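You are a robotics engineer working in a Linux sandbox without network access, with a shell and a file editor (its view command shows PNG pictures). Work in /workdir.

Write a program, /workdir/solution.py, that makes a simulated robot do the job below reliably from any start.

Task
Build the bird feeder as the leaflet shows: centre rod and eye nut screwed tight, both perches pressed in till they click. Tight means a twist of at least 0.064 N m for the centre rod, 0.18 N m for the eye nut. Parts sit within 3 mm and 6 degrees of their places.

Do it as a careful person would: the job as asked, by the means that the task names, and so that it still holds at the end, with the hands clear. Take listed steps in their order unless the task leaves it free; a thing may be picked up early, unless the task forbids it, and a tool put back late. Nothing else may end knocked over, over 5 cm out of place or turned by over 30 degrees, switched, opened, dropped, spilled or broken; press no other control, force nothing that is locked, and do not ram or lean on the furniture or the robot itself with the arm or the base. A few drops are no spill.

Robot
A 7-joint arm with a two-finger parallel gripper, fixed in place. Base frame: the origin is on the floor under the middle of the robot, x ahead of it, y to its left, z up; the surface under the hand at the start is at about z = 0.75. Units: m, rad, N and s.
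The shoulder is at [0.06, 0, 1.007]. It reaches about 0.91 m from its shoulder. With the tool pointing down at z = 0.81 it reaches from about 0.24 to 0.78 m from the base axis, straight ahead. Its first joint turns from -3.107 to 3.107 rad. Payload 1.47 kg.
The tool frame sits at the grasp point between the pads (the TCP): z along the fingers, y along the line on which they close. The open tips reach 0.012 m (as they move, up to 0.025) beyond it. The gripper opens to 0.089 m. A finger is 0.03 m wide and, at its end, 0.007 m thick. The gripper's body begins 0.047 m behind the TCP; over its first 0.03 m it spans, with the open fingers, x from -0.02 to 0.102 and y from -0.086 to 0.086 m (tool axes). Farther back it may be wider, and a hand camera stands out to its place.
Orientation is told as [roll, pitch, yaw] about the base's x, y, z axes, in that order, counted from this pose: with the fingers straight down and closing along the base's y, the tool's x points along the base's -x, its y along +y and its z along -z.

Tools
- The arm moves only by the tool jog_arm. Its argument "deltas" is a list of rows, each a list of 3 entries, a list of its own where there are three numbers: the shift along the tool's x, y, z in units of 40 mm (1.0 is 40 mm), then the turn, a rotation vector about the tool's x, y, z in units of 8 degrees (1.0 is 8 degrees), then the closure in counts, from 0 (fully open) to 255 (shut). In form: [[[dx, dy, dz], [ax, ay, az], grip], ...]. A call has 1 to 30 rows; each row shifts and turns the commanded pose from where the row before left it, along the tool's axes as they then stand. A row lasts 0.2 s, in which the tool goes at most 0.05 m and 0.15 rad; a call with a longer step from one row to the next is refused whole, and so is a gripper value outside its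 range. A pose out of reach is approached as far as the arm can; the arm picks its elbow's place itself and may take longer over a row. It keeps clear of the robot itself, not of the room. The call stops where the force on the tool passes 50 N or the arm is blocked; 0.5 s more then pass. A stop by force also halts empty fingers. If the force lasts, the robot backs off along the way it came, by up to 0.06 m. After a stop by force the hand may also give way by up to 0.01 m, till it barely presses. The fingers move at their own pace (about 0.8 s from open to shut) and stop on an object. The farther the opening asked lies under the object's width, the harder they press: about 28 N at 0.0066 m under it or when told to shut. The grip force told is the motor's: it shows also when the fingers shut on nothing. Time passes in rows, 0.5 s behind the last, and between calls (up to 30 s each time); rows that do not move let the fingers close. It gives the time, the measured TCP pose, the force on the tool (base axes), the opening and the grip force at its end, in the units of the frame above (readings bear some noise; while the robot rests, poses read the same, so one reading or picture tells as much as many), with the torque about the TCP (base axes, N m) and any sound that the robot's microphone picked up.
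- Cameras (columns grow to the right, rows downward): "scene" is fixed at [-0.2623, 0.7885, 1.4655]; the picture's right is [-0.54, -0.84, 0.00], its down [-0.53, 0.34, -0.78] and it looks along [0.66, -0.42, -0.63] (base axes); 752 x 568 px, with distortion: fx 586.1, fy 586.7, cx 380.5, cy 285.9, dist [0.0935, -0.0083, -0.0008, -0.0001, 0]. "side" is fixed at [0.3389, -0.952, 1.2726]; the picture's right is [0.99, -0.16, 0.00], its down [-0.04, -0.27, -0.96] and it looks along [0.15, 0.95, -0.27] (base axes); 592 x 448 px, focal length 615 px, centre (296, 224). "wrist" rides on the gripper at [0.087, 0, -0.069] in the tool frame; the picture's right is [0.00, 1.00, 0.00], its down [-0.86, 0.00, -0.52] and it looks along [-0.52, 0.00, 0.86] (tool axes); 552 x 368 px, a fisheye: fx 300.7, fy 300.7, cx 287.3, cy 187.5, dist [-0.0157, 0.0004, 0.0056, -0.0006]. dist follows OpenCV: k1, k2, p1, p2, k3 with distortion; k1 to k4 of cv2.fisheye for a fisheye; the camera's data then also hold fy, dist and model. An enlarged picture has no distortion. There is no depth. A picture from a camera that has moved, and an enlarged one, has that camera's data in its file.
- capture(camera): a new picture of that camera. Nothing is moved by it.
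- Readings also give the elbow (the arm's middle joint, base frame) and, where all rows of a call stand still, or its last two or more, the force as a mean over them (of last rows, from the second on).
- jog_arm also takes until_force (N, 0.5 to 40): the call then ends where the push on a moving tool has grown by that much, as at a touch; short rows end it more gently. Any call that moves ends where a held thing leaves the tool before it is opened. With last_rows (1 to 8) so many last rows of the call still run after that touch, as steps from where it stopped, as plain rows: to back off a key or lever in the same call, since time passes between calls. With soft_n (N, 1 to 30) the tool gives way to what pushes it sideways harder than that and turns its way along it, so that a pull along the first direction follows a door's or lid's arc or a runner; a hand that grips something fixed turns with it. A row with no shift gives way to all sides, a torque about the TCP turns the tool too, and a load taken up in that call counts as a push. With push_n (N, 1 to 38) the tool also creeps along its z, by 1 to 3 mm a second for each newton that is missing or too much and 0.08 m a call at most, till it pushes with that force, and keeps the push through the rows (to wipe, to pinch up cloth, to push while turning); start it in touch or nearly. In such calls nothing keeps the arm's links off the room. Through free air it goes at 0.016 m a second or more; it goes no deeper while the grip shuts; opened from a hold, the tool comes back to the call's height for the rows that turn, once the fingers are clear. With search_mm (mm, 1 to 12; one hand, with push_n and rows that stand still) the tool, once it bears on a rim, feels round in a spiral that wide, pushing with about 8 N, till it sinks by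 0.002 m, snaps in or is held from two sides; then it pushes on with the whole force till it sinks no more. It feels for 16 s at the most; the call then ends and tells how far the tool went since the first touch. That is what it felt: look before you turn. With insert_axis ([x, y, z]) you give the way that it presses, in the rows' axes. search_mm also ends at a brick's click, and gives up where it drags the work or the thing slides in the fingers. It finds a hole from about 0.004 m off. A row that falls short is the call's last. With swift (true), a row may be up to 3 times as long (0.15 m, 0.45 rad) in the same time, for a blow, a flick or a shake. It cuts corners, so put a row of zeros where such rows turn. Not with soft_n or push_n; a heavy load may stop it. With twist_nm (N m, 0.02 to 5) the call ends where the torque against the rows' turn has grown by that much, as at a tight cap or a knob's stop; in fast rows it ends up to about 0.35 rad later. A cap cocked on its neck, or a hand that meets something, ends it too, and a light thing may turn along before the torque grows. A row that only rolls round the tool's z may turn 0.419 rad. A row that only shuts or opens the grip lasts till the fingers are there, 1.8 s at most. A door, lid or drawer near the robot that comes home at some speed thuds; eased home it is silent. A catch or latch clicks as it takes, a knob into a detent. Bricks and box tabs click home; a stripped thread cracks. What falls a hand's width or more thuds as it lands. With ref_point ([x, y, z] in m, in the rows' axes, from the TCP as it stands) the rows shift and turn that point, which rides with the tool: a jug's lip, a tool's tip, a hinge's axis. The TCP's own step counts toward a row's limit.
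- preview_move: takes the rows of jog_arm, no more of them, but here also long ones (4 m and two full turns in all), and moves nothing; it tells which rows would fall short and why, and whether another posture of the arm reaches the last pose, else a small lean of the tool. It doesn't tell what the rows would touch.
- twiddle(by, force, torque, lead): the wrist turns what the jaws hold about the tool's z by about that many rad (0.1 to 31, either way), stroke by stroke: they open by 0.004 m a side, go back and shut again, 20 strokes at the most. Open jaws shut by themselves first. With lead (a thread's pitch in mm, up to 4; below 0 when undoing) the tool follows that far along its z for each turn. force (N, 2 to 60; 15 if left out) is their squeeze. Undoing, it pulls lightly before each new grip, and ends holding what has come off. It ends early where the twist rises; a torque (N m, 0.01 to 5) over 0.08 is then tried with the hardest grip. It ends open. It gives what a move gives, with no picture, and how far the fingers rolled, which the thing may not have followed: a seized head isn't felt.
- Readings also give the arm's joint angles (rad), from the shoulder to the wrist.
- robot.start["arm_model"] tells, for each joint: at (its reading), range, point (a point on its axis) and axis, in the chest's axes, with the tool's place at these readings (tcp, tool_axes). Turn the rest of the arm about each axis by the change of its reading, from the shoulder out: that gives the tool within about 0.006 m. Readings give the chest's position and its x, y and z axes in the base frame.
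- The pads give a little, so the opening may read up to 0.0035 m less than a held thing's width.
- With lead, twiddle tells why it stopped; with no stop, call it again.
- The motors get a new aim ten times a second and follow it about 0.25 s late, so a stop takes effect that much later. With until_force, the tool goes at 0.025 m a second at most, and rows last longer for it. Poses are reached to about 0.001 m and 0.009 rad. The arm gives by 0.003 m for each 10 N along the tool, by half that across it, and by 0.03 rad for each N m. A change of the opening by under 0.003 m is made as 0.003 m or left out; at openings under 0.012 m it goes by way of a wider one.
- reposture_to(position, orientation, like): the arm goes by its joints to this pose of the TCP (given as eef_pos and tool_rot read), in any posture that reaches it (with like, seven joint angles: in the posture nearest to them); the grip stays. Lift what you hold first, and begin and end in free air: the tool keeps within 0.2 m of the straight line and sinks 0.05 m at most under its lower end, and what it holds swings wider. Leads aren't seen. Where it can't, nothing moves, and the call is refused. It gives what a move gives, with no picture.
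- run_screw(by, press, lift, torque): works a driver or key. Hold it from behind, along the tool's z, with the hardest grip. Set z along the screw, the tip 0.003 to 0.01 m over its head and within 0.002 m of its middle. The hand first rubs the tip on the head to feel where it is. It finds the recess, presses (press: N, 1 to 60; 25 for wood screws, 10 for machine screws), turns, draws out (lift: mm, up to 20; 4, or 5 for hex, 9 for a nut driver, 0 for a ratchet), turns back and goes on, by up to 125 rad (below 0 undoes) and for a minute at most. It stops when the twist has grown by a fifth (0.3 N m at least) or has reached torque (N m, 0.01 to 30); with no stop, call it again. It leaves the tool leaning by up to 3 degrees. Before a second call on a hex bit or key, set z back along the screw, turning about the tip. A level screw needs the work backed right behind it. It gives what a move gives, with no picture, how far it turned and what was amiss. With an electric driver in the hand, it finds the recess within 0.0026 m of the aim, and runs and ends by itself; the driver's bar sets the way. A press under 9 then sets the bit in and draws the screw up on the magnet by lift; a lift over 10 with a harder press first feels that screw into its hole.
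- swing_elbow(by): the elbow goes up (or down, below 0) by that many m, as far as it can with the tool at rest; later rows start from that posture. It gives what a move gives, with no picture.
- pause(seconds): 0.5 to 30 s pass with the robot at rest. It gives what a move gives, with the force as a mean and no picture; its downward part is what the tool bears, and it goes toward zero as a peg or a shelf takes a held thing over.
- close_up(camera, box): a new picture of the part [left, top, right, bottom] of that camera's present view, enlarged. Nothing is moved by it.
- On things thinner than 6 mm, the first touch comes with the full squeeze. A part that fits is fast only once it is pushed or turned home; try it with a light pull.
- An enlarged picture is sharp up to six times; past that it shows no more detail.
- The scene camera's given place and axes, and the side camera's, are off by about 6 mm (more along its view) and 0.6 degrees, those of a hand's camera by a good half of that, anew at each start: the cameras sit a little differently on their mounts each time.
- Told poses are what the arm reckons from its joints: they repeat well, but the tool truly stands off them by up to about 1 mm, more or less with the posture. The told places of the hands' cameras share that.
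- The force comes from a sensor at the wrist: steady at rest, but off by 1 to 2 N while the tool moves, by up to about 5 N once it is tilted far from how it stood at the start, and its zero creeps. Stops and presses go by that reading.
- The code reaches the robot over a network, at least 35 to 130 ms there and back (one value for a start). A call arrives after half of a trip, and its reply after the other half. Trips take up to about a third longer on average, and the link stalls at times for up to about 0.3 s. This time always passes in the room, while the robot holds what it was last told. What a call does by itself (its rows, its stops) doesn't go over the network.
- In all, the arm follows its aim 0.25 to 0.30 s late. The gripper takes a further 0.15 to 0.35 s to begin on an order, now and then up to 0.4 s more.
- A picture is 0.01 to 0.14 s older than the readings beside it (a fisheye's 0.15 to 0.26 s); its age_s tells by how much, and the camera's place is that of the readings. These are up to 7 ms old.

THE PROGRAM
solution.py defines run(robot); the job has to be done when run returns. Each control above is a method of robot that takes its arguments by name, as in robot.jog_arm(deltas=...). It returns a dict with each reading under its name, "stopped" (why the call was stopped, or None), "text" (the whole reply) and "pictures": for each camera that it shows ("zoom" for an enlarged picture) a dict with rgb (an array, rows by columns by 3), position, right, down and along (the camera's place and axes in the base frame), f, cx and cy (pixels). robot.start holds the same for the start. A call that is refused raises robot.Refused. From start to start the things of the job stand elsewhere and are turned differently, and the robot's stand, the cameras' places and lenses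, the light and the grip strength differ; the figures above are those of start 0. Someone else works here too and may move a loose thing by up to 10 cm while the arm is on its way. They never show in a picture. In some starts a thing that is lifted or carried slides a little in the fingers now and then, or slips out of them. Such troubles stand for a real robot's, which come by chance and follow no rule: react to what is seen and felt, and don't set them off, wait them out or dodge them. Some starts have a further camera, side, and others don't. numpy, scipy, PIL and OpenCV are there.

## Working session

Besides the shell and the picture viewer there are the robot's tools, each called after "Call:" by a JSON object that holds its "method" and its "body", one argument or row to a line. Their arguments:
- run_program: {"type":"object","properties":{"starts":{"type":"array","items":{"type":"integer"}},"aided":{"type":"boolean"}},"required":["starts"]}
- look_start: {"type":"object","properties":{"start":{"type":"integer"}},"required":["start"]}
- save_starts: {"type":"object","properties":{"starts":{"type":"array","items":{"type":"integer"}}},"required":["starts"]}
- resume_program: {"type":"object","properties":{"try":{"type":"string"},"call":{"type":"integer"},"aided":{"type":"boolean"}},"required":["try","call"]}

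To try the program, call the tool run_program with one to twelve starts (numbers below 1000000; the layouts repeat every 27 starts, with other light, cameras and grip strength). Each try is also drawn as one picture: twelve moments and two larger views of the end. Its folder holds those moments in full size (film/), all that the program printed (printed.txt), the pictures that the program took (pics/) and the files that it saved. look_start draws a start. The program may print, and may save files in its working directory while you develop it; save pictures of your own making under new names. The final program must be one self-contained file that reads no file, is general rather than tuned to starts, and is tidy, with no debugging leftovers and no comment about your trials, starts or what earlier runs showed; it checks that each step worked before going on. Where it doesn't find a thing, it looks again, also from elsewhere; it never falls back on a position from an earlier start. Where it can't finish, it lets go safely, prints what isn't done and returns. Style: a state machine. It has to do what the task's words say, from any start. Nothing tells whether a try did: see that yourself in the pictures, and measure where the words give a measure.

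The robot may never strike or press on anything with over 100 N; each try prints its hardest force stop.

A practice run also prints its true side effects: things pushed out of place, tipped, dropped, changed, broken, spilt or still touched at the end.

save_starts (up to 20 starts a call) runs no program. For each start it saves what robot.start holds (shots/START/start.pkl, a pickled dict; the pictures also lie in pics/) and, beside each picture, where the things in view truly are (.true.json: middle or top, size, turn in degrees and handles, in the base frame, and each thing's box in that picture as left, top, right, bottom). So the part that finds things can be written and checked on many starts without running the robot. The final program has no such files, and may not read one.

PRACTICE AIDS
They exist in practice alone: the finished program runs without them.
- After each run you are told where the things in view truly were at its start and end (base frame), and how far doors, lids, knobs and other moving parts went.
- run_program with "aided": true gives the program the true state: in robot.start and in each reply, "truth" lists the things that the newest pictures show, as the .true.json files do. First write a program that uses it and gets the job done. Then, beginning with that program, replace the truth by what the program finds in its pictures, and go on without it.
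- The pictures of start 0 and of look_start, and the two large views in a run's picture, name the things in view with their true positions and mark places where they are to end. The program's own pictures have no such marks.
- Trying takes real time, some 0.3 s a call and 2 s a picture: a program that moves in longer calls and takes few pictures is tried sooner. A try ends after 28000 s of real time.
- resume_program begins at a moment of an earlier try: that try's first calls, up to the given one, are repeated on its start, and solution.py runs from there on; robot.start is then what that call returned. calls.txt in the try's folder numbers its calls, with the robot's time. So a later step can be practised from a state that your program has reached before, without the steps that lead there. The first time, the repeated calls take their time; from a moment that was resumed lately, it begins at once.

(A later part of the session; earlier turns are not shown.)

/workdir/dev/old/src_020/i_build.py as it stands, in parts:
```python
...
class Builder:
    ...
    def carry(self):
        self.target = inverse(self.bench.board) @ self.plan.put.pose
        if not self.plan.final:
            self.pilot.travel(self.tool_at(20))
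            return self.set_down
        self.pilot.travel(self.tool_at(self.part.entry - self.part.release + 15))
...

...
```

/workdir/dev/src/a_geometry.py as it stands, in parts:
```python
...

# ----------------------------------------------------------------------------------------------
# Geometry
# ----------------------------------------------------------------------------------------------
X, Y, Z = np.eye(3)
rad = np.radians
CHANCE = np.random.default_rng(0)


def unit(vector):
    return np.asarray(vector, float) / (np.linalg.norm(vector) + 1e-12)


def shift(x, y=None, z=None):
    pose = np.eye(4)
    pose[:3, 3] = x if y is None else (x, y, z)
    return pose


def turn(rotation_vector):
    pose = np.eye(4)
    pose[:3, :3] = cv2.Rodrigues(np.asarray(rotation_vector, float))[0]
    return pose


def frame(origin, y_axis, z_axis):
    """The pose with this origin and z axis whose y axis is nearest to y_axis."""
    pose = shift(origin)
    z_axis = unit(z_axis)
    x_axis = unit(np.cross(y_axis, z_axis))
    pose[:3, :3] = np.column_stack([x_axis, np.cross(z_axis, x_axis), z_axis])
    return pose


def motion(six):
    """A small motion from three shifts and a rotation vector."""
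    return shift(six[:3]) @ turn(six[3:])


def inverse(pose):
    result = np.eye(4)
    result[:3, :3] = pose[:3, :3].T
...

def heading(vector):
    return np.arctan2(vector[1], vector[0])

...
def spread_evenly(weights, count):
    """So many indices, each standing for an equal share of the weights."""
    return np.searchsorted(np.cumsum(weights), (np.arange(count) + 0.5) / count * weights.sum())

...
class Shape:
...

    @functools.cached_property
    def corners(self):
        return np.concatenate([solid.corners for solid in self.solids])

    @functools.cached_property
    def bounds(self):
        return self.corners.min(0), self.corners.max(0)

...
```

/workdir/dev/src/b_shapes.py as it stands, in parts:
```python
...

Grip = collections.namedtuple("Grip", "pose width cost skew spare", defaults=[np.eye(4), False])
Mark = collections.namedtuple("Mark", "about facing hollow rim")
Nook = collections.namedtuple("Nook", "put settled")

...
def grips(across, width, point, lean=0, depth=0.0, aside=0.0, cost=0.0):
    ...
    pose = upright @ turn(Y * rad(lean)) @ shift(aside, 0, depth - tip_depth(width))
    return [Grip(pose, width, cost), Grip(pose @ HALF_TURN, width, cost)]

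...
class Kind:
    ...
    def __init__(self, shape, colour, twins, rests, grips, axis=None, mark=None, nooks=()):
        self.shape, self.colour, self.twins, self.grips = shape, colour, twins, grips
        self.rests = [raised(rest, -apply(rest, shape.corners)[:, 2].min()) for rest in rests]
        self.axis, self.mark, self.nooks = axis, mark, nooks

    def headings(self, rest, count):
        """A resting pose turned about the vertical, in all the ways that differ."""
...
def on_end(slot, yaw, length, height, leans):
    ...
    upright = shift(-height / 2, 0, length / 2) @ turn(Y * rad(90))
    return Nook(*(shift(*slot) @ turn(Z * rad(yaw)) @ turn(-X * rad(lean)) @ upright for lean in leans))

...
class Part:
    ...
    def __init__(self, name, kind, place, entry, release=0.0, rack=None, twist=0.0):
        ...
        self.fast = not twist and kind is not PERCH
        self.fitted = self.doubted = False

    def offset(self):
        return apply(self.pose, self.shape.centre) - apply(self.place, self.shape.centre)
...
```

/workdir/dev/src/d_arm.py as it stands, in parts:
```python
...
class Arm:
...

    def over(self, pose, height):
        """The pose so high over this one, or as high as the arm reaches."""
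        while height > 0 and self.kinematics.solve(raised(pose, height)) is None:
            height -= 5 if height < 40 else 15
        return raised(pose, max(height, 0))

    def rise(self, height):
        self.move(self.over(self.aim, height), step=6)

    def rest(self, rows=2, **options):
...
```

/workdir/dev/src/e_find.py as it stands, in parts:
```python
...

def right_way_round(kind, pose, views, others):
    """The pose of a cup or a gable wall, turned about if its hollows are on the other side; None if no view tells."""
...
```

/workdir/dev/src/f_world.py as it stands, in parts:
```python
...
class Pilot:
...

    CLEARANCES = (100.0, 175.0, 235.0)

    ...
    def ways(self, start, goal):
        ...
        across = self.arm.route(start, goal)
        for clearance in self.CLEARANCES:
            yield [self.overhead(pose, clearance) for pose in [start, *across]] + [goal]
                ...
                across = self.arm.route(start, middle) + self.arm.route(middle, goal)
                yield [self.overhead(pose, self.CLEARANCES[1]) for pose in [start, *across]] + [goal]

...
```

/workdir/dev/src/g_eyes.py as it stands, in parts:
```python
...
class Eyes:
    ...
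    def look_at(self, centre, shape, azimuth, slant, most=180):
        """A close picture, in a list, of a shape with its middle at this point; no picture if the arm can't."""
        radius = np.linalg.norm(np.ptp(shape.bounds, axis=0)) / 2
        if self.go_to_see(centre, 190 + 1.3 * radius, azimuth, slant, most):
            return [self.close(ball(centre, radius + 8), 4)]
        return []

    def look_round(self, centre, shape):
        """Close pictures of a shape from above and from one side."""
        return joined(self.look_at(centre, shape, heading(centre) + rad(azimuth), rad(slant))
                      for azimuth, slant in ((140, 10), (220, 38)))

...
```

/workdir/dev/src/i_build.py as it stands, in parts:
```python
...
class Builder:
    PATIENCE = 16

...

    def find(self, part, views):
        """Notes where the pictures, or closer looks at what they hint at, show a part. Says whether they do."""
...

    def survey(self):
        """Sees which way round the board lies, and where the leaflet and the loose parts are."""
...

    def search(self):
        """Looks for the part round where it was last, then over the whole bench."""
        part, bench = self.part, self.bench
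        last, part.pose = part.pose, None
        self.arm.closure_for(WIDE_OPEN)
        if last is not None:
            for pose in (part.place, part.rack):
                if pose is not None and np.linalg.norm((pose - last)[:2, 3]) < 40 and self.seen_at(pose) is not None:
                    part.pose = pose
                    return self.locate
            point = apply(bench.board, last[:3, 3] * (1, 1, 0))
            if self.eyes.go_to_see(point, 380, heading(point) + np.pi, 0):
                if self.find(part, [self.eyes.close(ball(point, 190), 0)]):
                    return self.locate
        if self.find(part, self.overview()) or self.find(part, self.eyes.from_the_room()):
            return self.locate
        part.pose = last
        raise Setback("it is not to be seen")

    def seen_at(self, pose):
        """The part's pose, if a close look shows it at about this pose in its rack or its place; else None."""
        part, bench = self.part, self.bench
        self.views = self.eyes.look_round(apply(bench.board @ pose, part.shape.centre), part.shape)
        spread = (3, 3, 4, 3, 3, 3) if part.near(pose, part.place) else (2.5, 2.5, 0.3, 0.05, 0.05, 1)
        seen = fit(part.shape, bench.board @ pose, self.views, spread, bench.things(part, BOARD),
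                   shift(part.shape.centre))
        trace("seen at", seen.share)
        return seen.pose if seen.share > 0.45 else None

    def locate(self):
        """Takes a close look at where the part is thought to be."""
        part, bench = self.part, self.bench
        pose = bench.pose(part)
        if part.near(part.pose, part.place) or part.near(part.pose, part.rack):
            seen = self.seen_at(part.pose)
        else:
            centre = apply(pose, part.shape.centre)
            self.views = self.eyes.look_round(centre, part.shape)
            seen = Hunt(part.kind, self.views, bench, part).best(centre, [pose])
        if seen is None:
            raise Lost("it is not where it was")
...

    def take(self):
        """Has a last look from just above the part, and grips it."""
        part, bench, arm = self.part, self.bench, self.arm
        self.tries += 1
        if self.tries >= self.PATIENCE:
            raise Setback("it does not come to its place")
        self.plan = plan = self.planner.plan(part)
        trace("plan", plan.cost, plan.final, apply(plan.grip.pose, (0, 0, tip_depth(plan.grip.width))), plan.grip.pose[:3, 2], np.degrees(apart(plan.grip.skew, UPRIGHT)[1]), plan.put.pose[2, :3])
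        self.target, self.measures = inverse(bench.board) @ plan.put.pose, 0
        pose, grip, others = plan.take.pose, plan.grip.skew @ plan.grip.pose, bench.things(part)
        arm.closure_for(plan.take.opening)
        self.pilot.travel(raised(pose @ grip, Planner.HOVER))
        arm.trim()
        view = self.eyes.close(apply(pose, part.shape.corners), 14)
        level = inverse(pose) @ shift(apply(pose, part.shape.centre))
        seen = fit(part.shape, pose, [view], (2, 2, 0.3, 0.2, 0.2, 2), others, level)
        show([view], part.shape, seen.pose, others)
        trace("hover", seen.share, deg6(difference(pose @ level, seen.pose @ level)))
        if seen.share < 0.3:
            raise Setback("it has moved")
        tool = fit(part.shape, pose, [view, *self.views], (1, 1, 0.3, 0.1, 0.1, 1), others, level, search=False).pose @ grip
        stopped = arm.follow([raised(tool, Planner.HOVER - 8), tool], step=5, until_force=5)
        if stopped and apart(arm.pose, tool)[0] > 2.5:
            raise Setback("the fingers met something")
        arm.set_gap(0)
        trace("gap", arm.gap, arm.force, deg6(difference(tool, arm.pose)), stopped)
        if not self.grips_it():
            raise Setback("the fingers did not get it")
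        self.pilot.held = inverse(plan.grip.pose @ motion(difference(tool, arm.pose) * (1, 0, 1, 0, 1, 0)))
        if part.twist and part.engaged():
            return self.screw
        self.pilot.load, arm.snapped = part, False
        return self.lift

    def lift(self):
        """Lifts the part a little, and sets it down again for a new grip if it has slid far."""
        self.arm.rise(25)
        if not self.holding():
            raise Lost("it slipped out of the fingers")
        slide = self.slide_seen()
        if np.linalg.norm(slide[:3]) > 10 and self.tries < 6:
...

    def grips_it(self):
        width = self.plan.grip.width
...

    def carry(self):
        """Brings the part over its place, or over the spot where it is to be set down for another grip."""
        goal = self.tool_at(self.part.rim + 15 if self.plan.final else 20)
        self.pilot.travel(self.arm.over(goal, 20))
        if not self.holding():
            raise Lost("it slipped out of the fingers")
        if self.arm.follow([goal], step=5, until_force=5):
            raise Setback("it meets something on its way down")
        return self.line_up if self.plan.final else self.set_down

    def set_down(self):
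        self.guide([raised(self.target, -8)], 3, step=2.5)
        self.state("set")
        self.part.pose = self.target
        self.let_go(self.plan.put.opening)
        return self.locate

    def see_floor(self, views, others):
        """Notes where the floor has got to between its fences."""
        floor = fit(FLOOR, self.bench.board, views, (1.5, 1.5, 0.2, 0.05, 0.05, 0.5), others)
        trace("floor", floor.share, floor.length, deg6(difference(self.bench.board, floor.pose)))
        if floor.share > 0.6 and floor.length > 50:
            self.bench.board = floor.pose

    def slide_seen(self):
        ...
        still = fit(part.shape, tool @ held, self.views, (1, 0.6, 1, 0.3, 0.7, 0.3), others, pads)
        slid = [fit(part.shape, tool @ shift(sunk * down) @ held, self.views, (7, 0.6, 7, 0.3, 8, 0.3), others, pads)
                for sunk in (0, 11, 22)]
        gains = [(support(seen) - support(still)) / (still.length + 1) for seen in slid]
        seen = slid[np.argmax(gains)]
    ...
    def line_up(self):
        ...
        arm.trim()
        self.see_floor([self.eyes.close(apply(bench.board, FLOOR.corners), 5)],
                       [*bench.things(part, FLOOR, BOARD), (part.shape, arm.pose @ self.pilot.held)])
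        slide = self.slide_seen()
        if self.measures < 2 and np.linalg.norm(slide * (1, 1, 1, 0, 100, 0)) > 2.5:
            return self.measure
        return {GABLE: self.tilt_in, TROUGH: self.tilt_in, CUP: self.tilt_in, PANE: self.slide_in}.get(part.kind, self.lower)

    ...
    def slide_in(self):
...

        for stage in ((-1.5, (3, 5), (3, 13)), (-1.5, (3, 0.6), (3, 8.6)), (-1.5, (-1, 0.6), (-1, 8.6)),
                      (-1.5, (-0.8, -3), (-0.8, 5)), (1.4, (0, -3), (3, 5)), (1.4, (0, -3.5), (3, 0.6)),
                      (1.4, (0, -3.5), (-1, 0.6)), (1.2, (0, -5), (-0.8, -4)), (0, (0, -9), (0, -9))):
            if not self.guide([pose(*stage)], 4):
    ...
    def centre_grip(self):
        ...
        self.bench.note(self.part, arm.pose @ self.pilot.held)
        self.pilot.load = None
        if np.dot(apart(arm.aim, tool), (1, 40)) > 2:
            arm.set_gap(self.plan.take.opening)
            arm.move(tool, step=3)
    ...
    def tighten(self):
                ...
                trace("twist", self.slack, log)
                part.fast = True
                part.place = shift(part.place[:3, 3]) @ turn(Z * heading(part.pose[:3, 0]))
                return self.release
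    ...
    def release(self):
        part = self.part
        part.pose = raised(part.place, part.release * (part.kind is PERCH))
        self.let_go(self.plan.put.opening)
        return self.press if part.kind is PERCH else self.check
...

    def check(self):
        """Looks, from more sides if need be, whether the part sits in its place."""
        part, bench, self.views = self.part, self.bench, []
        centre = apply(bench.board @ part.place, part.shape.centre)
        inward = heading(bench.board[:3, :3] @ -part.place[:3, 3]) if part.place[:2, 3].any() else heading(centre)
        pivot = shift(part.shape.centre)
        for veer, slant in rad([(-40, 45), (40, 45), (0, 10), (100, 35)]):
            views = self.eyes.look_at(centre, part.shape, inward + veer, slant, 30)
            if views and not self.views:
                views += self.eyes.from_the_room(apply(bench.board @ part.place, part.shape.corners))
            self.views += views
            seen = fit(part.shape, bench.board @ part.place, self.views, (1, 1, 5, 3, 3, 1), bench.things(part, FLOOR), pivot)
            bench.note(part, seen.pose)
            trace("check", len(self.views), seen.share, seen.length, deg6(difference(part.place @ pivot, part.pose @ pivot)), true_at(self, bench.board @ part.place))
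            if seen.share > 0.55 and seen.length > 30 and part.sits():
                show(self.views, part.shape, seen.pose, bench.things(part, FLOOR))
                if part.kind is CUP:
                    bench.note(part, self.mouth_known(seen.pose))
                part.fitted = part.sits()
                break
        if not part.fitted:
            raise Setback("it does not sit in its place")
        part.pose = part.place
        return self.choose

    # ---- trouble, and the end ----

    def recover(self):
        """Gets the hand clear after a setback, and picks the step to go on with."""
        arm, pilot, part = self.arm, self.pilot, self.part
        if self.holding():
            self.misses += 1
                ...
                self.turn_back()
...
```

```bash
cd /workdir/dev; python - <<'E'
def sub(f,a,b):
    s=open(f).read(); assert s.count(a)==1,(f,a,s.count(a)); open(f,'w').write(s.replace(a,b))
sub('src/a_geometry.py','''    return np.searchsorted(np.cumsum(weights), (np.arange(count) + 0.5) / count * weights.sum())''','''    sums = np.cumsum(weights, dtype=float)
    return np.searchsorted(sums, (np.arange(count) + 0.5) / count * sums[-1])''')
E
cat > ed.py <<'E'
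def sub(f,a,b):
    f='/workdir/dev/'+f; s=open(f).read(); assert s.count(a)==1,(f,a,s.count(a)); open(f,'w').write(s.replace(a,b))
def cut(f,a,b,new):
    f='/workdir/dev/'+f; s=open(f).read(); i=s.index(a); j=s.index(b,i) if b else len(s); open(f,'w').write(s[:i]+new+s[j:])
E
export OMP_NUM_THREADS=1 OPENBLAS_NUM_THREADS=1; (python t22.py 024_start{7,9,15,16,17,18} 022_start4 022_start19 > /tmp/o1 2>&1 &  python t22.py 024_start{20,21,22,23,25,26} 022_start24 > /tmp/o2 2>&1; wait); cat /tmp/o1 /tmp/o2
```

```text
024_start7 roof 2.1 t0/0 f1.23 s0.92 5s | wedge 1.0 t0/0 f1.06 s0.84 4s | cup 2.3 t0/0 f1.32 s0.84 4s | cup 1.8 t0/0 f1.59 s0.84 4s | nut 1.7 t99/102 f0.46 s0.74 5s
024_start9 roof 1.9 t5/5 f1.13 s0.93 4s | wedge 1.8 t0/0 f0.80 s0.78 4s | cup 2.2 t0/0 f1.45 s0.73 4s | cup 13.4 t29/90 f0.34 s0.52 4s | nut 1.8 t101/102 f0.66 s0.90 5s
024_start15 roof 5.0 t5/5 f1.07 s0.83 4s | wedge 2.0 t14/15 f1.28 s0.75 4s | cup 1.9 t0/0 f1.51 s0.78 5s | cup 1.4 t0/0 f0.63 s0.78 4s | nut 1.5 t85/87 f0.90 s0.85 4s
024_start16 roof 1.0 t0/0 f1.98 s0.94 4s | wedge 1.6 t0/0 f0.64 s0.81 4s | cup 2.4 t0/0 f0.90 s0.91 4s | cup 2.0 t0/0 f0.99 s0.77 5s | nut 2.0 t102/102 f1.39 s0.86 5s
024_start17 roof 1.6 t0/0 f1.19 s0.94 5s | wedge 0.6 t0/0 f0.83 s0.90 4s | cup 0.8 t0/0 f1.62 s0.90 5s | cup 1.2 t0/0 f1.10 s0.95 5s | nut 0.9 t102/102 f1.35 s0.90 5s
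024_start18 roof 2.1 t0/0 f1.16 s0.86 5s | wedge 1.0 t0/0 f1.67 s0.83 5s | cup 1.6 t0/0 f1.54 s0.83 5s | cup 1.6 t0/0 f1.05 s0.84 5s | nut 2.9 t101/102 f1.44 s0.83 5s
022_start4 roof 1.8 t0/0 f2.24 s0.94 4s | wedge 2.3 t0/0 f0.80 s0.87 5s | cup 2.2 t0/0 f0.72 s0.91 5s | cup 2.8 t93/90 f0.70 s0.81 4s | nut 2.3 t102/102 f1.18 s0.87 5s
022_start19 roof 1.3 t2/3 f2.13 s0.95 4s | wedge 1.9 t0/0 f1.53 s0.81 4s | cup 1.9 t0/0 f0.79 s0.89 4s | cup 2.1 t0/0 f0.73 s0.95 5s | nut 1.8 t106/107 f1.22 s0.89 5s
024_start20 roof 1.5 t5/5 f1.08 s0.94 5s | wedge 1.4 t0/0 f1.50 s0.84 4s | cup 1.1 t0/0 f1.07 s0.92 4s | cup 0.8 t0/0 f0.76 s0.92 4s | nut 1.2 t103/102 f0.44 s0.88 5s
024_start21 roof 2.9 t0/0 f2.02 s0.96 4s | wedge 4.1 t2/0 f1.40 s0.91 4s | cup 2.5 t0/0 f1.57 s0.82 4s | cup 1.9 t0/0 f0.75 s0.86 4s | nut 2.1 t103/102 f1.42 s0.87 4s
024_start22 roof 1.1 t0/0 f1.24 s0.90 5s | wedge 1.0 t0/0 f1.15 s0.77 4s | cup 1.9 t0/0 f1.77 s0.86 4s | cup 2.2 t90/92 f0.36 s0.80 4s | nut 2.9 t82/83 f0.77 s0.82 4s
024_start23 roof 1.5 t0/0 f1.27 s0.92 5s | wedge 1.2 t0/0 f0.70 s0.84 4s | cup 1.0 t0/0 f1.50 s0.89 4s | cup 2.8 t27/29 f0.62 s0.77 4s | nut 0.9 t103/102 f1.25 s0.86 4s
024_start25 roof 1.1 t0/0 f1.39 s0.78 4s | wedge 0.9 t0/0 f1.20 s0.82 4s | cup 2.1 t3/0 f1.18 s0.82 5s | cup 2.3 t0/0 f0.65 s0.81 5s | nut 0.6 t103/104 f1.35 s0.87 5s
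024_start26 roof 2.7 t0/0 f1.22 s0.84 5s | wedge 3.9 t0/0 f0.65 s0.88 5s | cup 6.6 t3/0 f1.63 s0.81 5s | cup 3.4 t0/0 f1.29 s0.86 5s | nut 5.0 t100/102 f1.34 s0.76 5s
022_start24 roof 1.6 t2/2 f1.13 s0.89 5s | wedge 0.8 t0/0 f1.00 s0.85 5s | cup 1.5 t0/0 f1.45 s0.88 5s | cup 0.9 t0/0 f1.14 s0.90 5s | nut 1.4 t102/102 f1.23 s0.89 5s
```

```bash
cd /workdir/dev; python - <<'E'
from ed import *
sub('src/a_geometry.py','''def heading(vector):''','''def backed(tool, distance):
    """A tool's pose drawn back along its pads, as steeply upward as they allow."""
    return shift(distance * unit(Z - tool[2, 1] * tool[:3, 1])) @ tool


def heading(vector):''')
B='src/b_shapes.py'
sub(B,'"pose width cost skew spare"','"pose width cost point skew spare"')
sub(B,'[Grip(pose, width, cost), Grip(pose @ HALF_TURN, width, cost)]','[Grip(pose, width, cost, point), Grip(pose @ HALF_TURN, width, cost, point)]')
sub(B,'''        self.shape, self.colour, self.twins, self.grips = shape, colour, twins, grips
''','''        self.shape, self.colour, self.twins, self.offered = shape, colour, twins, grips
        self.plain_grips = [grip for grip in grips if not grip.spare]
''')
sub(B,'''    def headings(self, rest, count):''','''    @functools.cached_property
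    def grips(self):
        """The plain grips, and those of the spare ones in which nothing but the pads comes near the part."""
        return [grip for grip in self.offered if not grip.spare
                or hand_shape(round(grip.width + 4)).room(self.shape, inverse(grip.pose), 1.0) >= 1.0]

    def headings(self, rest, count):''')
sub(B,'Nook = collections.namedtuple("Nook", "put settled")','Stop = collections.namedtuple("Stop", "put settled")')
sub(B,'return Nook(','return Stop(')
sub(B,'''        self.fitted = self.doubted = False
''','''        self.fitted = self.doubted = False
        self.fumbled = []
''')
sub('src/d_arm.py','''    def over(self, pose, height):
        """The pose so high over this one, or as high as the arm reaches."""
        while height > 0 and self.kinematics.solve(raised(pose, height)) is None:
            height -= 5 if height < 40 else 15
        return raised(pose, max(height, 0))

    def rise(self, height):
        self.move(self.over(self.aim, height), step=6)
''','''    def over(self, pose, height, way=raised):
        """The pose so high over this one, or as high as the arm reaches."""
        while height > 0 and self.kinematics.solve(way(pose, height)) is None:
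            height -= 5 if height < 40 else 15
        return way(pose, max(height, 0))

    def rise(self, height, way=raised):
        self.move(self.over(self.aim, height, way), step=6)
''')
sub('src/f_world.py','CLEARANCES = (100.0, 175.0, 235.0)','CLEARANCES = (65.0, 100.0, 175.0, 235.0)')
sub('src/f_world.py','for clearance in self.CLEARANCES:','for clearance in self.CLEARANCES[self.load is None:]:')
sub('src/f_world.py','self.CLEARANCES[1]','self.CLEARANCES[2]')
open('src/h_plan.py','w').write('''# ----------------------------------------------------------------------------------------------
# Choosing grips
# ----------------------------------------------------------------------------------------------
Stance = collections.namedtuple("Stance", "cost pose opening")
Plan = collections.namedtuple("Plan", "cost grip take put settled final")


class Planner:
    """Chooses how to take a part and how to set it down, within reach and clear of all things."""

    STEEPEST = rad(68)
    HOVER = 48

    def __init__(self, arm, bench):
        self.arm, self.bench = arm, bench

    def leaning(self, tools):
        """What the hand's lean costs in these poses."""
        lean = np.arccos(np.clip(-tools[..., 2, 2], -1, 1))
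        return np.where(lean < self.STEEPEST, (lean / rad(35)) ** 2 + 1.5 * np.maximum(-tools[..., 2, 0], 0), np.inf)

    def strain(self, tool, rise):
        """The cost of a pose for the arm: without bounds where it is out of reach."""
        low = self.arm.kinematics.solve(tool)
        high = None if low is None else self.arm.kinematics.solve(backed(tool, rise))
        if high is None or abs(high[6] - low[6]) > 1:
            return np.inf
        return 2 * max(0.95 - high[3], 0) + max(abs(low[6]) - 2.5, 0) + 0.3 * max(abs(low[4]) - 0.8, 0)

    def stance(self, part, grip, pose, margins, rise, bound=np.inf):
        """The best of the equal poses of a part for this grip, with the opening for it, or None.

        The open fingers keep one of the margins from the part, and the hand can draw back so far.
        """
        things, best = self.bench.things(part), None
        poses = pose @ np.array(part.kind.twins)
        costs = self.leaning(poses @ grip.pose)
        for cost, twin in zip(np.sort(costs), poses[np.argsort(costs)]):
            if cost >= bound - 0.02:
                break
            tool = twin @ grip.pose
            for margin in margins:
                opening = min(round(grip.width + 2 * margin), int(WIDE_OPEN))
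                room = self.bench.room(hand_shape(round(grip.width)), tool, things, 8.0)
                for height in np.arange(0, rise + 1, 12):
                    if room >= 0.4:
                        room = self.bench.room(hand_shape(opening), backed(tool, height),
                                               things + [(part.shape, twin)] * (grip.spare and height > 0), room)
                total = cost + 1.5 / room - 1.5 / 8 + 4 / margin - 4 / margins[0] if room >= 0.4 else np.inf
                if total < bound:
                    total += self.strain(tool, rise)
                if total < bound:
                    best, bound = Stance(total, twin, opening), total
                if room > 4:
                    break
        return best

    def take(self, part, grip, pose, bound=np.inf):
        return self.stance(part, grip._replace(pose=grip.skew @ grip.pose), pose, (8, 5, 3), self.HOVER, bound)

    @staticmethod
    def price(part, grip):
        """The cost of a grip, with more for each like it that has failed."""
        return grip.cost + 3 * sum(np.dot(apart(grip.pose, pose), (1, 40)) < 12 for pose in part.fumbled)

    @staticmethod
    def finishes(part, grip):
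        """Whether a grip is fit for putting the part in."""
        return not grip.spare and not (part.twist and grip.pose[2, 2] > -0.999)

    def direct(self, part, pose):
        """The best plan that takes a part from this pose to its place in one grip, or None."""
        best = None
        goal = self.bench.board @ raised(part.place, part.release)
        for grip in sorted(part.kind.plain_grips, key=lambda grip: grip.cost):
            price = self.price(part, grip)
            bound = (np.inf if best is None else best.cost) - price
            take = self.finishes(part, grip) and self.take(part, grip, pose, bound)
            put = take and self.stance(part, grip, goal, (2,), part.rim + 20, bound - take.cost)
            if put:
                best = Plan(price + take.cost + put.cost, grip, take, put, goal, True)
        return best

    def press(self, part):
        """The tool's pose with the tips of the shut fingers on a perch that is in its place."""
        choices = [(grip.cost + stance.cost, stance.pose @ grip.pose) for grip in FINGERTIPS
                   if (stance := self.stance(part, grip, self.bench.board @ part.place, (0.5,), 36))]
        if not choices:
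            raise Setback("it is out of reach")
        return min(choices, key=lambda choice: choice[0])[1]

    def handiness(self, point, room):
        """How good a place with so much room round it is for working there."""
        return room - abs(np.linalg.norm(point[:2]) - 470) / 5

    def spots(self, part):
        """Free places on the board, well apart and within easy reach, the best first."""
        things = self.bench.things(part, BOARD)
        rated = []
        for x, y in itertools.product(range(-360, 361, 20), range(-125, 116, 20)):
            point = apply(self.bench.board, (x, y, 0))
            probes = point + np.outer((5, 60, 120), Z)
            room = min(shape.distance(apply(inverse(pose), probes), 90.0) for shape, pose in things)
            if room > 30:
                rated.append((self.handiness(point, room), point))
        spots = []
        for _, point in sorted(rated, key=lambda item: -item[0]):
            if len(spots) < 5 and all(np.linalg.norm(point - other) > 80 for other in spots):
                spots.append(point)
        return spots

    def stops(self, part):
        """Where a part can wait for another grip: for each way of resting, a list of stops for each spot."""
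        kind, bench, spots = part.kind, self.bench, self.spots(part)

        def free(stops, *ground):
            things = bench.things(part, *ground)
            return [stop for stop in stops if bench.room(kind.shape, stop.settled, things, 3) >= 3]

        def at(spot, rest):
            poses = [shift(spot - apply(pose, kind.shape.centre) * (1, 1, 0)) @ pose for pose in kind.headings(rest, 12)]
            return free([Stop(pose, pose) for pose in poses], BOARD)

        ways = [[at(spot, rest) for spot in spots] for rest in kind.rests]
        ways += [[free([Stop(*bench.board @ np.array(nook))], FLOOR, FITTINGS)] for nook in kind.nooks]
        return [[stops for stops in way if stops] for way in ways if any(way)]

    def ease(self, kind, pose, relief=None):
        """For each grip, a lower bound of its cost at this pose; without bounds where the hand would dig in."""
        tools = (pose @ np.array(kind.twins))[:, None] @ np.array([grip.pose for grip in kind.grips])
        costs, widths = self.leaning(tools), np.array([round(grip.width) for grip in kind.grips])
        for width in set(widths.tolist()):
            chosen = np.isfinite(costs) & (widths == width)
            corners = np.concatenate([hand_shape(width).corners, hand_shape(width + 6).solids[0].corners,
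                                      hand_shape(width + 6).solids[1].corners])
            points = corners @ tools[chosen][:, :3, :3].transpose(0, 2, 1) + tools[chosen][:, None, :3, 3]
            ground = self.bench.ground(pose[:3, 3]) if relief is None else relief.heights(points)
            costs[chosen] += np.where((points[..., 2] - ground).min(1) < 0.3, np.inf, 0)
        return costs.min(0)

    def openings(self, part, pose, costs):
        """The grips that can take a part in this pose, as indices with stances, by these costs of going on with them."""
        costs = costs + self.ease(part.kind, pose, Relief(self.bench.board, self.bench.things(part)))
        for index in np.argsort(costs)[:min(150, np.isfinite(costs).sum())]:
            take = self.take(part, part.kind.grips[index], pose)
            if take:
                yield index, take

    def indirect(self, part, ways, outlooks):
        """A plan that sets a part down at a stop from where it can go on.

        Each outlook has, for each way of resting and each grip, the cost of setting down so and finishing from there:
        the first in one more move, the second in two, and so on.
        """
        outlook, plans, open_ended = outlooks[-1], [], {}

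        def goes_on(stop):
            if id(stop) not in open_ended:
                open_ended[id(stop)] = (self.direct(part, stop.settled) if len(outlooks) == 1
                                        else next(self.openings(part, stop.settled, prices + outlooks[-2].min(0)), None))
            return open_ended[id(stop)]

        prices = np.array([self.price(part, grip) for grip in part.kind.grips])
        for index, take in itertools.islice(self.openings(part, self.bench.pose(part), prices + outlook.min(0)), 30):
            grip, costs = part.kind.grips[index], outlook[:, index]
            choices = ((way, stops) for way in np.argsort(costs)[:3] if np.isfinite(costs[way]) for stops in ways[way])
            for way, stops in choices:
                puts = [(put, stop) for stop in stops if (put := self.stance(part, grip, stop.put, (4, 2), 36))]
                put, stop = next((pair for pair in sorted(puts, key=lambda pair: pair[0].cost) if goes_on(pair[1])),
                                 (None, None))
                if put:
                    cost = prices[index] + take.cost + put.cost + costs[way] - self.leaning(put.pose @ grip.pose)
                    plans.append(Plan(cost, grip, take, put, stop.settled @ inverse(stop.put) @ put.pose, False))
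                    break
            if len(plans) > 5:
                break
        return min(plans, key=lambda plan: plan.cost, default=None)

    def plan(self, part):
        """The first move of the shortest series that brings a part to its place, or None."""
        kind = part.kind
        plan = self.direct(part, self.bench.pose(part))
        ways = [] if plan else self.stops(part)
        if ways:
            puts, takes = (np.array([self.ease(kind, way[0][0][k]) for way in ways]) for k in (0, 1))
            onward = np.where([self.finishes(part, grip) for grip in kind.grips],
                              self.ease(kind, self.bench.board @ raised(part.place, part.release)), np.inf)
            outlooks = []
            while plan is None and len(outlooks) < 4:
                outlooks.append(puts + (takes + onward + [grip.cost for grip in kind.grips]).min(1, keepdims=True))
                onward = outlooks[-1].min(0)
                plan = self.indirect(part, ways, outlooks)
        return plan

    def drag(self, part):
        """Where to put the tips of the shut fingers on a part, and the shift that takes it to a freer place."""
        bench, shape, pose = self.bench, part.shape, self.bench.pose(part)
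        centre, things = apply(pose, shape.centre), bench.things(part)
        start = min(bench.room(shape, raised(pose, 1.5), things, 1.0), 1.0)
        rated = []
        for direction in ring((0, 0, 0), 1, count=24):
            for length in range(10, 111, 10):
                way = length * direction
                if bench.room(shape, shift(way + 1.5 * Z) @ pose, things, 1.0) < start - 1:
                    break
                flat = bench.laid_flat(part.kind, shift(way) @ pose)
                room = bench.room(shape, raised(flat, 22), [], 20.0)
                ground = [FLOOR] * (bench.ground(centre + way) > bench.level + 1)
                room = min(other.room(shape, inverse(place) @ flat, room)
                           for other, place in bench.things(part, BOARD, *ground))
                if length >= 20 and bench.ground(centre + way) >= bench.level:
                    rated.append((self.handiness(centre + way, 4 * room) - length / 5 + 3 * CHANCE.normal(), way))
        for _, way in sorted(rated, key=lambda item: -item[0])[:40]:
            for ahead, yaw, lean in itertools.product((0.3, 0, -0.3), rad([0, 180, 90, -90]), rad([0, 20, -20])):
                tool = shift(centre + ahead * shape.radius * unit(way)) @ turn(Z * (heading(way) + yaw)) @ DOWN
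                tool = tool @ turn(Y * lean) @ shift(-tip_depth(0) * Z)
                tips = apply(tool, np.mgrid[-15:16:3, -6:7:3, tip_depth(0):tip_depth(0) + 1].reshape(3, -1).T)
                shares = first_hit([(shape, pose)], centre + 1e5 * Z, tips - 200 * Z)
                if (shares < 1).mean() > 0.3:
                    tool = raised(tool, (1 - shares.min()) * (1e5 + 200) - 200)
                    poses = [raised(tool, 25), tool, shift(way / 2) @ tool, shift(way) @ tool]
                    if all(self.strain(pose, 12) < 3 and bench.room(hand_shape(0), pose, things, 2) >= 2 for pose in poses):
                        return tool, way
        raise Setback("the fingers can't get at it")


''')

I='src/i_build.py'
sub(I,'PATIENCE = 16','PATIENCE = 30')
cut(I,'    def find(self, part, views):','    def survey(self):','''    def find(self, part, views, near=None, guesses=()):
        """Notes where the pictures, or closer looks at what they hint at, show a part. Says whether they do."""
        tried = []
        for find in Hunt(part, views, self.bench).finds(near, guesses):
            centre = apply(find.pose, part.shape.centre)
            trace("find", part.name, centre, find.merit, find.fullness, find.share)
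            if len(tried) < 3 and all(np.linalg.norm(centre - other) > 25 for other in tried):
                tried.append(centre)
                pose = find.pose if find.fullness > 0.4 and find.share > 0.6 else self.look_closely(part, find.pose)
                if pose is not None:
                    self.bench.note(part, pose)
                    return True
        return False

    def look_closely(self, part, pose):
        """The pose in which close looks show a part that lies loose about here, or None."""
        centre = apply(pose, part.shape.centre)
        self.views = self.eyes.look_round(centre, part.shape, 2 if part.rack is None else 3)
        finds = Hunt(part, self.views, self.bench).finds(centre, [pose])
        trace("close", [(round(float(f.merit)), round(float(f.fullness), 2), round(float(f.share), 2)) for f in finds[:3]])
        return finds[0].pose if finds[0].fullness > 0.2 and finds[0].share > 0.45 else None

''')
cut(I,'    def search(self):','    def take(self):','''    def search(self):
        """Looks for the part round where it was last, then over the whole bench."""
        part, bench, eyes = self.part, self.bench, self.eyes
        self.arm.closure_for(WIDE_OPEN)
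        if part.pose is not None:
            point = apply(bench.board, apply(part.pose, part.shape.centre) * (1, 1, 0))
            views = [eyes.close(ball(point, 170), 0) for azimuth, slant in rad([(180, 0), (125, 35), (235, 35)])
                     if eyes.go_to_see(point, 370, heading(point) + azimuth + 0.3 * CHANCE.normal(), slant)]
            if self.find(part, views, point, [bench.board @ seat for seat in (part.place, part.rack) if seat is not None]):
                return self.locate
        if self.find(part, self.overview()) or self.find(part, eyes.from_the_room()):
            return self.locate
        raise Lost("it is not to be seen")

    def look_in_seat(self):
        """The part's pose, if a close look shows it about where it is thought to be in its rack or place; else None."""
        part, bench = self.part, self.bench
        pose, others = bench.pose(part), bench.things(part, BOARD)
        self.views = self.eyes.look_round(apply(pose, part.shape.centre), part.shape)
        seen, loose = (fit(part.shape, pose, self.views, spread, others, shift(part.shape.centre))
                       for spread in ((2.5, 2.5, 0.3, 0.05, 0.05, 1), (3, 3, 4, 3, 3, 3)))
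        trace("seen at", seen.share, loose.share, deg6(difference(seen.pose, loose.pose)))
        if part.near(part.pose, part.place) or loose.share > seen.share + 0.12:
            seen = loose
        return seen.pose if seen.share > 0.45 else None

    def locate(self):
        """Takes a close look at where the part is thought to be."""
        part, bench = self.part, self.bench
        pose = bench.pose(part)
        seated = part.near(part.pose, part.place) or part.near(part.pose, part.rack)
        seen = self.look_in_seat() if seated else self.look_closely(part, pose)
        if seen is None:
            raise Lost("it is not where it was")
        show(self.views, part.shape, seen, bench.things(part))
        trace("moved", deg6(difference(pose, seen)), true_at(self, seen))
        bench.note(part, seen)
        if part.kind.error(seen, pose)[0] > 12 + part.shape.radius / 4:
            raise Setback("it has moved")
        if part.kind is CUP or part.kind is GABLE and not seated:
            bench.note(part, self.right_way_round(seen))
        if part.sits() and part.fast:
            part.fitted = True
            return self.choose
        return self.press if part.kind is PERCH and part.engaged() else self.take

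    def right_way_round(self, pose):
        """The pose of a cup or a gable wall with its hollows on the right side, after more looks if need be."""
        kind, others = self.part.kind, self.bench.things(self.part)
        right = read_mark(kind.mark, pose, self.views, others)
        for side in SIDES:
            if right is None:
                azimuth = heading(side * pose[:3, :3] @ kind.mark.facing)
                views = self.eyes.look_at(apply(pose, kind.shape.centre), kind.shape, azimuth, rad(52), 30)
                right = read_mark(kind.mark, pose, self.views + views, others)
        return pose if right is None else right

''')
cut(I,'    def take(self):','    def grips_it(self):','''    def take(self):
        """Has a last look from just above the part, and grips it."""
        part, bench, arm = self.part, self.bench, self.arm
        self.tries += 1
        if self.tries >= self.PATIENCE:
            raise Setback("it does not come to its place")
        self.plan = plan = self.planner.plan(part)
        if plan is None:
            return self.drag
        trace("plan", plan.cost, plan.final, plan.grip.spare, plan.grip.width, np.array(plan.grip.point), plan.grip.pose[:3, 2], np.degrees(apart(plan.grip.skew, UPRIGHT)[1]), plan.take.pose[2, :3], plan.put.pose[2, :3])
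        self.target, self.measures = inverse(bench.board) @ plan.put.pose, 0
        pose, grip, others = plan.take.pose, plan.grip.skew @ plan.grip.pose, bench.things(part)
        arm.closure_for(plan.take.opening)
        self.pilot.travel(backed(pose @ grip, Planner.HOVER))
        arm.trim()
        view = self.eyes.close(apply(pose, part.shape.corners), 14)
        level = inverse(pose) @ shift(apply(pose, part.shape.centre))
        seen = fit(part.shape, pose, [view], (2, 2, 0.3, 0.2, 0.2, 2), others, level)
        show([view], part.shape, seen.pose, others)
        trace("hover", seen.share, deg6(difference(pose @ level, seen.pose @ level)))
        if seen.share < 0.3:
            raise Setback("it has moved")
        tool = fit(part.shape, pose, [view, *self.views], (1, 1, 0.3, 0.1, 0.1, 1), others, level, False).pose @ grip
        scraping = plan.grip.spare and bench.room(hand_shape(round(plan.grip.width)), tool, others, 2) < 1.6
        part.fumbled.append(plan.grip.pose)
        stopped = arm.follow([backed(tool, Planner.HOVER - 8), backed(tool, -1.2 * scraping)], step=5, until_force=5)
        if stopped and apart(arm.pose, tool)[0] > 2.5:
            raise Setback("the fingers met something")
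        arm.set_gap(0)
        trace("gap", arm.gap, arm.force, deg6(difference(tool, arm.pose)), stopped)
        if not self.grips_it():
            raise Setback("the fingers did not get it")
        self.pilot.held = inverse(plan.grip.pose @ motion(difference(tool, arm.pose) * (1, 0, 1, 0, 1, 0)))
        if part.twist and part.engaged():
            return self.screw
        self.pilot.load, arm.snapped = part, False
        return self.lift

    def drag(self):
        """Drags a part that offers no grip to a freer place, under the tips of the shut fingers."""
        part, arm = self.part, self.arm
        tool, way = self.planner.drag(part)
        trace("NOTE drag", way @ self.bench.board[:3, :3], tool[:3, 2])
        arm.closure_for(0)
        self.pilot.travel(raised(tool, 25))
        arm.trim()
        if not arm.follow([raised(tool, 6), raised(tool, -10)], step=1.5, until_force=3):
            raise Lost("it is not where it was")
        arm.follow([shift(way) @ arm.aim], step=2, push_n=5)
        self.bench.note(part, shift((arm.pose - tool)[:3, 3] * (1, 1, 0)) @ self.bench.pose(part))
        arm.aim = arm.pose
        arm.rise(30)
        arm.closure_for(WIDE_OPEN)
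        return self.locate

    def lift(self):
        """Lifts the part a little, and sets it down again for a new grip if it has slid or swung far."""
        part, arm = self.part, self.arm
        start = arm.aim
        arm.rise(25, backed)
        if not self.holding():
            raise Lost("it slipped out of the fingers")
        slide = self.slide_seen()
        if np.linalg.norm(slide * (1, 1, 1, 0, 30, 0)) > 10 and len(part.fumbled) < 6:
            trace("NOTE put back")
            arm.follow([start], step=2.5, until_force=3)
            self.let_go(self.plan.take.opening)
            return self.locate
        part.fumbled.pop()
        return self.carry

''')
cut(I,'    def carry(self):','    def see_floor(self','''    def carry(self):
        """Brings the part over its place, or over the spot where it is to be set down for another grip."""
        goal = self.tool_at(self.part.rim + 15 if self.plan.final else 22)
        self.pilot.travel(self.arm.over(goal, 20))
        if not self.holding():
            raise Lost("it slipped out of the fingers")
        if self.arm.follow([goal], step=5, until_force=5):
            raise Setback("it meets something on its way down")
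        return self.line_up

    def set_down(self):
        """Sets the part down for another grip; at a nook it feels for the slot."""
        in_nook = apart(self.plan.settled, self.plan.put.pose)[1] > 0.01
        for aside in (0, 1.5, -1.5, 3, -3, 4.5, -4.5) if in_nook else (0,):
            target = self.target @ shift(aside * Y)
            self.guide([raised(target, 17), raised(target, -8)], 2.5, step=1.5)
            self.state("set")
            if self.height() < 6:
                break
        self.bench.note(self.part, self.plan.settled)
        self.let_go(self.plan.put.opening)
        return self.locate

''')
sub(I,'''        slid = [fit(part.shape, tool @ shift(sunk * down) @ held, self.views, (7, 0.6, 7, 0.3, 8, 0.3), others, pads)
                for sunk in (0, 11, 22)]
''','''        moves = [shift(sunk * down) for sunk in (0, 11, 22)]
        if self.plan.grip.spare:
            point = apply(held, self.plan.grip.point)
            axis = Y * np.sign(np.cross(apply(held, part.shape.centre) - point, down)[1])
            moves += [about(point, axis * swing) for swing in rad([15, 30, 45, 65, 85])]
        slid = [fit(part.shape, tool @ move @ held, self.views, (7, 0.6, 7, 0.3, 8, 0.3), others, pads) for move in moves]
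''')
sub(I,'''        self.see_floor([self.eyes.close(apply(bench.board, FLOOR.corners), 5)],
                       [*bench.things(part, FLOOR, BOARD), (part.shape, arm.pose @ self.pilot.held)])
''','''        if np.linalg.norm(self.target[:2, 3]) < 100:
            self.see_floor([self.eyes.close(apply(bench.board, FLOOR.corners), 5)],
                           [*bench.things(part, FLOOR, BOARD), (part.shape, arm.pose @ self.pilot.held)])
''')
sub(I,'''        return {GABLE: self.tilt_in, TROUGH''','''        if not self.plan.final:
            return self.set_down
        return {GABLE: self.tilt_in, TROUGH''')
sub(I,'''(-1.5, (-1, 0.6), (-1, 8.6)),''','''(-1.5, (-1.4, 0.6), (-1, 8.6)),''')
sub(I,'''(1.4, (0, -3.5), (-1, 0.6)), (1.2, (0, -5), (-0.8, -4))''','''(1.4, (0, -3.5), (-1.5, 0.6)), (1.2, (0, -5), (-1.1, -4))''')
sub(I,'''        self.pilot.load = None
        self.arm.rise(30)
''','''        self.pilot.load = None
        self.arm.rise(30, backed)
''')
sub(I,'''        part.pose = raised(part.place, part.release * (part.kind is PERCH))
''','''        part.pose, part.fast = raised(part.place, part.release * (part.kind is PERCH)), part.kind is not PERCH
''')
sub(I,'''                part.fast = True
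                part.place''','''                part.place''')
cut(I,'    def check(self):','    # ---- trouble','''    def check(self):
        """Looks, from more sides if need be, whether the part sits in its place."""
        part, bench, self.views = self.part, self.bench, []
        centre = apply(bench.board @ part.place, part.shape.centre)
        inward = heading(bench.board[:3, :3] @ -part.place[:3, 3]) if part.place[:2, 3].any() else heading(centre)
        pivot = shift(part.shape.centre)
        for veer, slant in rad([(-40, 45), (40, 45), (0, 10), (100, 35)]):
            views = self.eyes.look_at(centre, part.shape, inward + veer, slant, 30)
            if views and not self.views:
                self.see_floor([self.eyes.close(apply(bench.board, FLOOR.corners), 5)], bench.things(FLOOR, BOARD))
                views += self.eyes.from_the_room(apply(bench.board @ part.place, part.shape.corners))
            self.views += views
            others = [*bench.things(part, FLOOR), (FLOOR, raised(bench.board, -1))]
            seen = fit(part.shape, bench.board @ part.place, self.views, (1, 1, 5, 3, 3, 1), others, pivot)
            bench.note(part, seen.pose)
            trace("check", len(self.views), seen.share, seen.length, deg6(difference(part.place @ pivot, part.pose @ pivot)), true_at(self, bench.board @ part.place))
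            if seen.share > 0.55 and seen.length > 30 and part.sits():
                show(self.views, part.shape, seen.pose, others)
                if part.kind is CUP:
                    bench.note(part, self.right_way_round(seen.pose))
                part.fitted = part.sits()
                break
        if part.kind is PANE and self.tries < 8 and self.walls_splayed():
            part.fitted = part.fast = False
        if not part.fitted:
            raise Setback("it does not sit in its place")
        part.pose = part.place
        return self.choose

    def walls_splayed(self):
        """Whether the gable walls lean apart, as they do where a pane has missed a groove."""
        bench, tops = self.bench, []
        for wall in (part for part in bench.parts if part.kind is GABLE):
            seen = fit(wall.shape, bench.pose(wall), self.views, (0.5, 0.5, 0.5, 0.5, 4, 0.5), bench.things(wall))
            tops.append(apply(seen.pose if seen.share > 0.45 else bench.pose(wall), 85 * Z))
        trace("walls", np.linalg.norm(tops[0] - tops[1]))
        return np.linalg.norm(tops[0] - tops[1]) > 116.5

''')
sub(I,'''            if part.rack is None and self.misses % 3 == 0:
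                self.turn_back()
                return self.carry
''','''            if self.misses % 3 == 0 and not part.near(part.pose, part.rack):
                self.turn_back()
                return self.carry
''')
sub(I,'self.plan._replace(put=self.plan.take, final=False)','self.plan._replace(put=self.plan.take, settled=self.plan.take.pose, final=False)')
sub('src/g_eyes.py','''    def look_round(self, centre, shape):
        """Close pictures of a shape from above and from one side."""
        return joined(self.look_at(centre, shape, heading(centre) + rad(azimuth), rad(slant))
                      for azimuth, slant in ((140, 10), (220, 38)))''','''    def look_round(self, centre, shape, count=2):
        """Close pictures of a shape from above and from one or two sides."""
        return joined(self.look_at(centre, shape, heading(centre) + rad(azimuth), rad(slant))
                      for azimuth, slant in ((140, 10), (220, 38), (110, 40))[:count])''')
sub('src/g_eyes.py','''        radius = np.linalg.norm(np.ptp(shape.bounds, axis=0)) / 2
        if self.go_to_see(centre, 190 + 1.3 * radius, azimuth, slant, most):
            return [self.close(ball(centre, radius + 8), 4)]''','''        if self.go_to_see(centre, 190 + 1.3 * shape.radius, azimuth, slant, most):
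            return [self.close(ball(centre, shape.radius + 8), 4)]''')
cut('src/e_find.py','def right_way_round',None,'''def read_mark(mark, pose, views, others):
    """The pose, turned about if the dark hollows of the mark are on the other side; None if no view tells."""
    sides = [(unit(view.eye - apply(side, mark.hollow.mean(0))) @ side[:3, :3] @ mark.facing, side, view)
             for side in (pose, pose @ mark.about) for view in views]
    for facing, side, view in sorted(sides, key=lambda item: -item[0]):
        samples = [apply(side, points) for points in (mark.hollow, mark.rim)]
        hollow, rim = (view.colours(points[view.sees(points, others) & view.shows(view.project(points))])[:, :2].sum(1)
                       for points in samples)
        if facing > 0.55 and min(len(hollow), len(rim)) >= 12:
            darker = np.log((np.percentile(rim, 60) + 20) / (np.percentile(hollow, 25) + 20))
            trace("mark", facing, darker)
            return side if darker > 0.45 else side @ mark.about
    return None


''')
E
cat > t23.py <<'E'
from data import *
from PIL import Image
ims=[];lab=[]
CASES=DROPS+[('022_start7',[110],[110],None),('022_start15',[724],[729,732],None)]
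for run,wide,close,tr in CASES:
    b=lastck(run,wide[0],'search'); part=b.part; part.fumbled=[]; near=apply(b.bench.pose(part),part.shape.centre)
    vs=views_of(run,b,wide+close); t=time.time()
    fs=Hunt(part,vs,b.bench).finds(near); f=fs[0]; P=f.pose
    print(run,part.name,f'{time.time()-t:.1f}',[(round(float(f.merit)),round(float(f.fullness),2),round(float(f.share),2)) for f in fs[:5]],apply(P,part.shape.centre),tr,round(np.degrees(angle_between(P[:3,2],Z))))
    if part.kind.mark: P=read_mark(part.kind.mark,P,vs,b.bench.things(part))
    b.bench.note(part,P)
    for k in range(5):
        t=time.time(); pl=b.planner.plan(part)
        if pl is None:
            try:
                tool,way=b.planner.drag(part); print('   drag',way@b.bench.board[:3,:3],apply(inverse(b.bench.board),tool[:3,3]),tool[:3,2],f'{time.time()-t:.1f}s'); b.bench.note(part,b.bench.laid_flat(part.kind,shift(way)@b.bench.pose(part))); continue
            except Setback as e: print(e); break
        print('   ',f'{time.time()-t:.1f}s cost {pl.cost:.1f}',pl.final,pl.grip.spare,pl.grip.width,np.array(pl.grip.point),'lean',[round(np.degrees(angle_between((s.pose@pl.grip.pose)[:3,2],-Z))) for s in (pl.take,pl.put)],'up',pl.put.pose[2,:3],'at',apply(inverse(b.bench.board)@pl.put.pose,part.shape.centre),pl.take.opening)
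        if pl.final: break
        b.bench.note(part,pl.settled)
E
python t23.py
```

```text
Traceback (most recent call last):
  File "/workdir/dev/t23.py", line 6, in <module>
    b=lastck(run,wide[0],'search'); part=b.part; part.fumbled=[]; near=apply(b.bench.pose(part),part.shape.centre)
  File "/workdir/dev/data.py", line 11, in lastck
    return load(open(fs[-1],'rb').read())[0]
           ~~~~^^^^^^^^^^^^^^^^^^^^^^^^^^
  File "<string>", line 54, in load
TypeError: Plan.__new__() missing 1 required positional argument: 'final'
```

```bash
cd /workdir/dev; echo "Plan.__new__.__defaults__=(None,)" >> core.py; python t23.py
```

```text
024_start15 centre rod 3.7 [(232, 0.44, 0.57), (213, 0.43, 0.59), (181, 0.38, 0.53), (166, 0.38, 0.53), (136, 0.28, 0.53)] [284.25 427.34 768.54] (285, 427, 768) 90Traceback (most recent call last):
  File "/workdir/dev/t23.py", line 13, in <module>
    t=time.time(); pl=b.planner.plan(part)
                      ~~~~~~~~~~~~~~^^^^^^
  File "/workdir/dev/src/h_plan.py", line 192, in plan
    plan = self.indirect(part, ways, outlooks)
  File "/workdir/dev/src/h_plan.py", line 164, in indirect
    for index, take in itertools.islice(self.openings(part, self.bench.pose(part), prices + outlook.min(0)), 30):
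                       ~~~~~~~~~~~~~~~~^^^^^^^^^^^^^^^^^^^^^^^^^^^^^^^^^^^^^^^^^^^^^^^^^^^^^^^^^^^^^^^^^^^^^^^^^
  File "/workdir/dev/src/h_plan.py", line 145, in openings
    take = self.take(part, part.kind.grips[index], pose)
  File "/workdir/dev/src/h_plan.py", line 59, in take
    return self.stance(part, grip._replace(pose=grip.skew @ grip.pose), pose, (8, 5, 3), self.HOVER, bound)
           ~~~~~~~~~~~^^^^^^^^^^^^^^^^^^^^^^^^^^^^^^^^^^^^^^^^^^^^^^^^^^^^^^^^^^^^^^^^^^^^^^^^^^^^^^^^^^^^^
  File "/workdir/dev/src/h_plan.py", line 48, in stance
    things + [(part.shape, twin)] * (grip.spare and height > 0), room)
             ~~~~~~~~~~~~~~~~~~~~~^~~~~~~~~~~~~~~~~~~~~~~~~~~~~
TypeError: can't multiply sequence by non-int of type 'numpy.bool'
```

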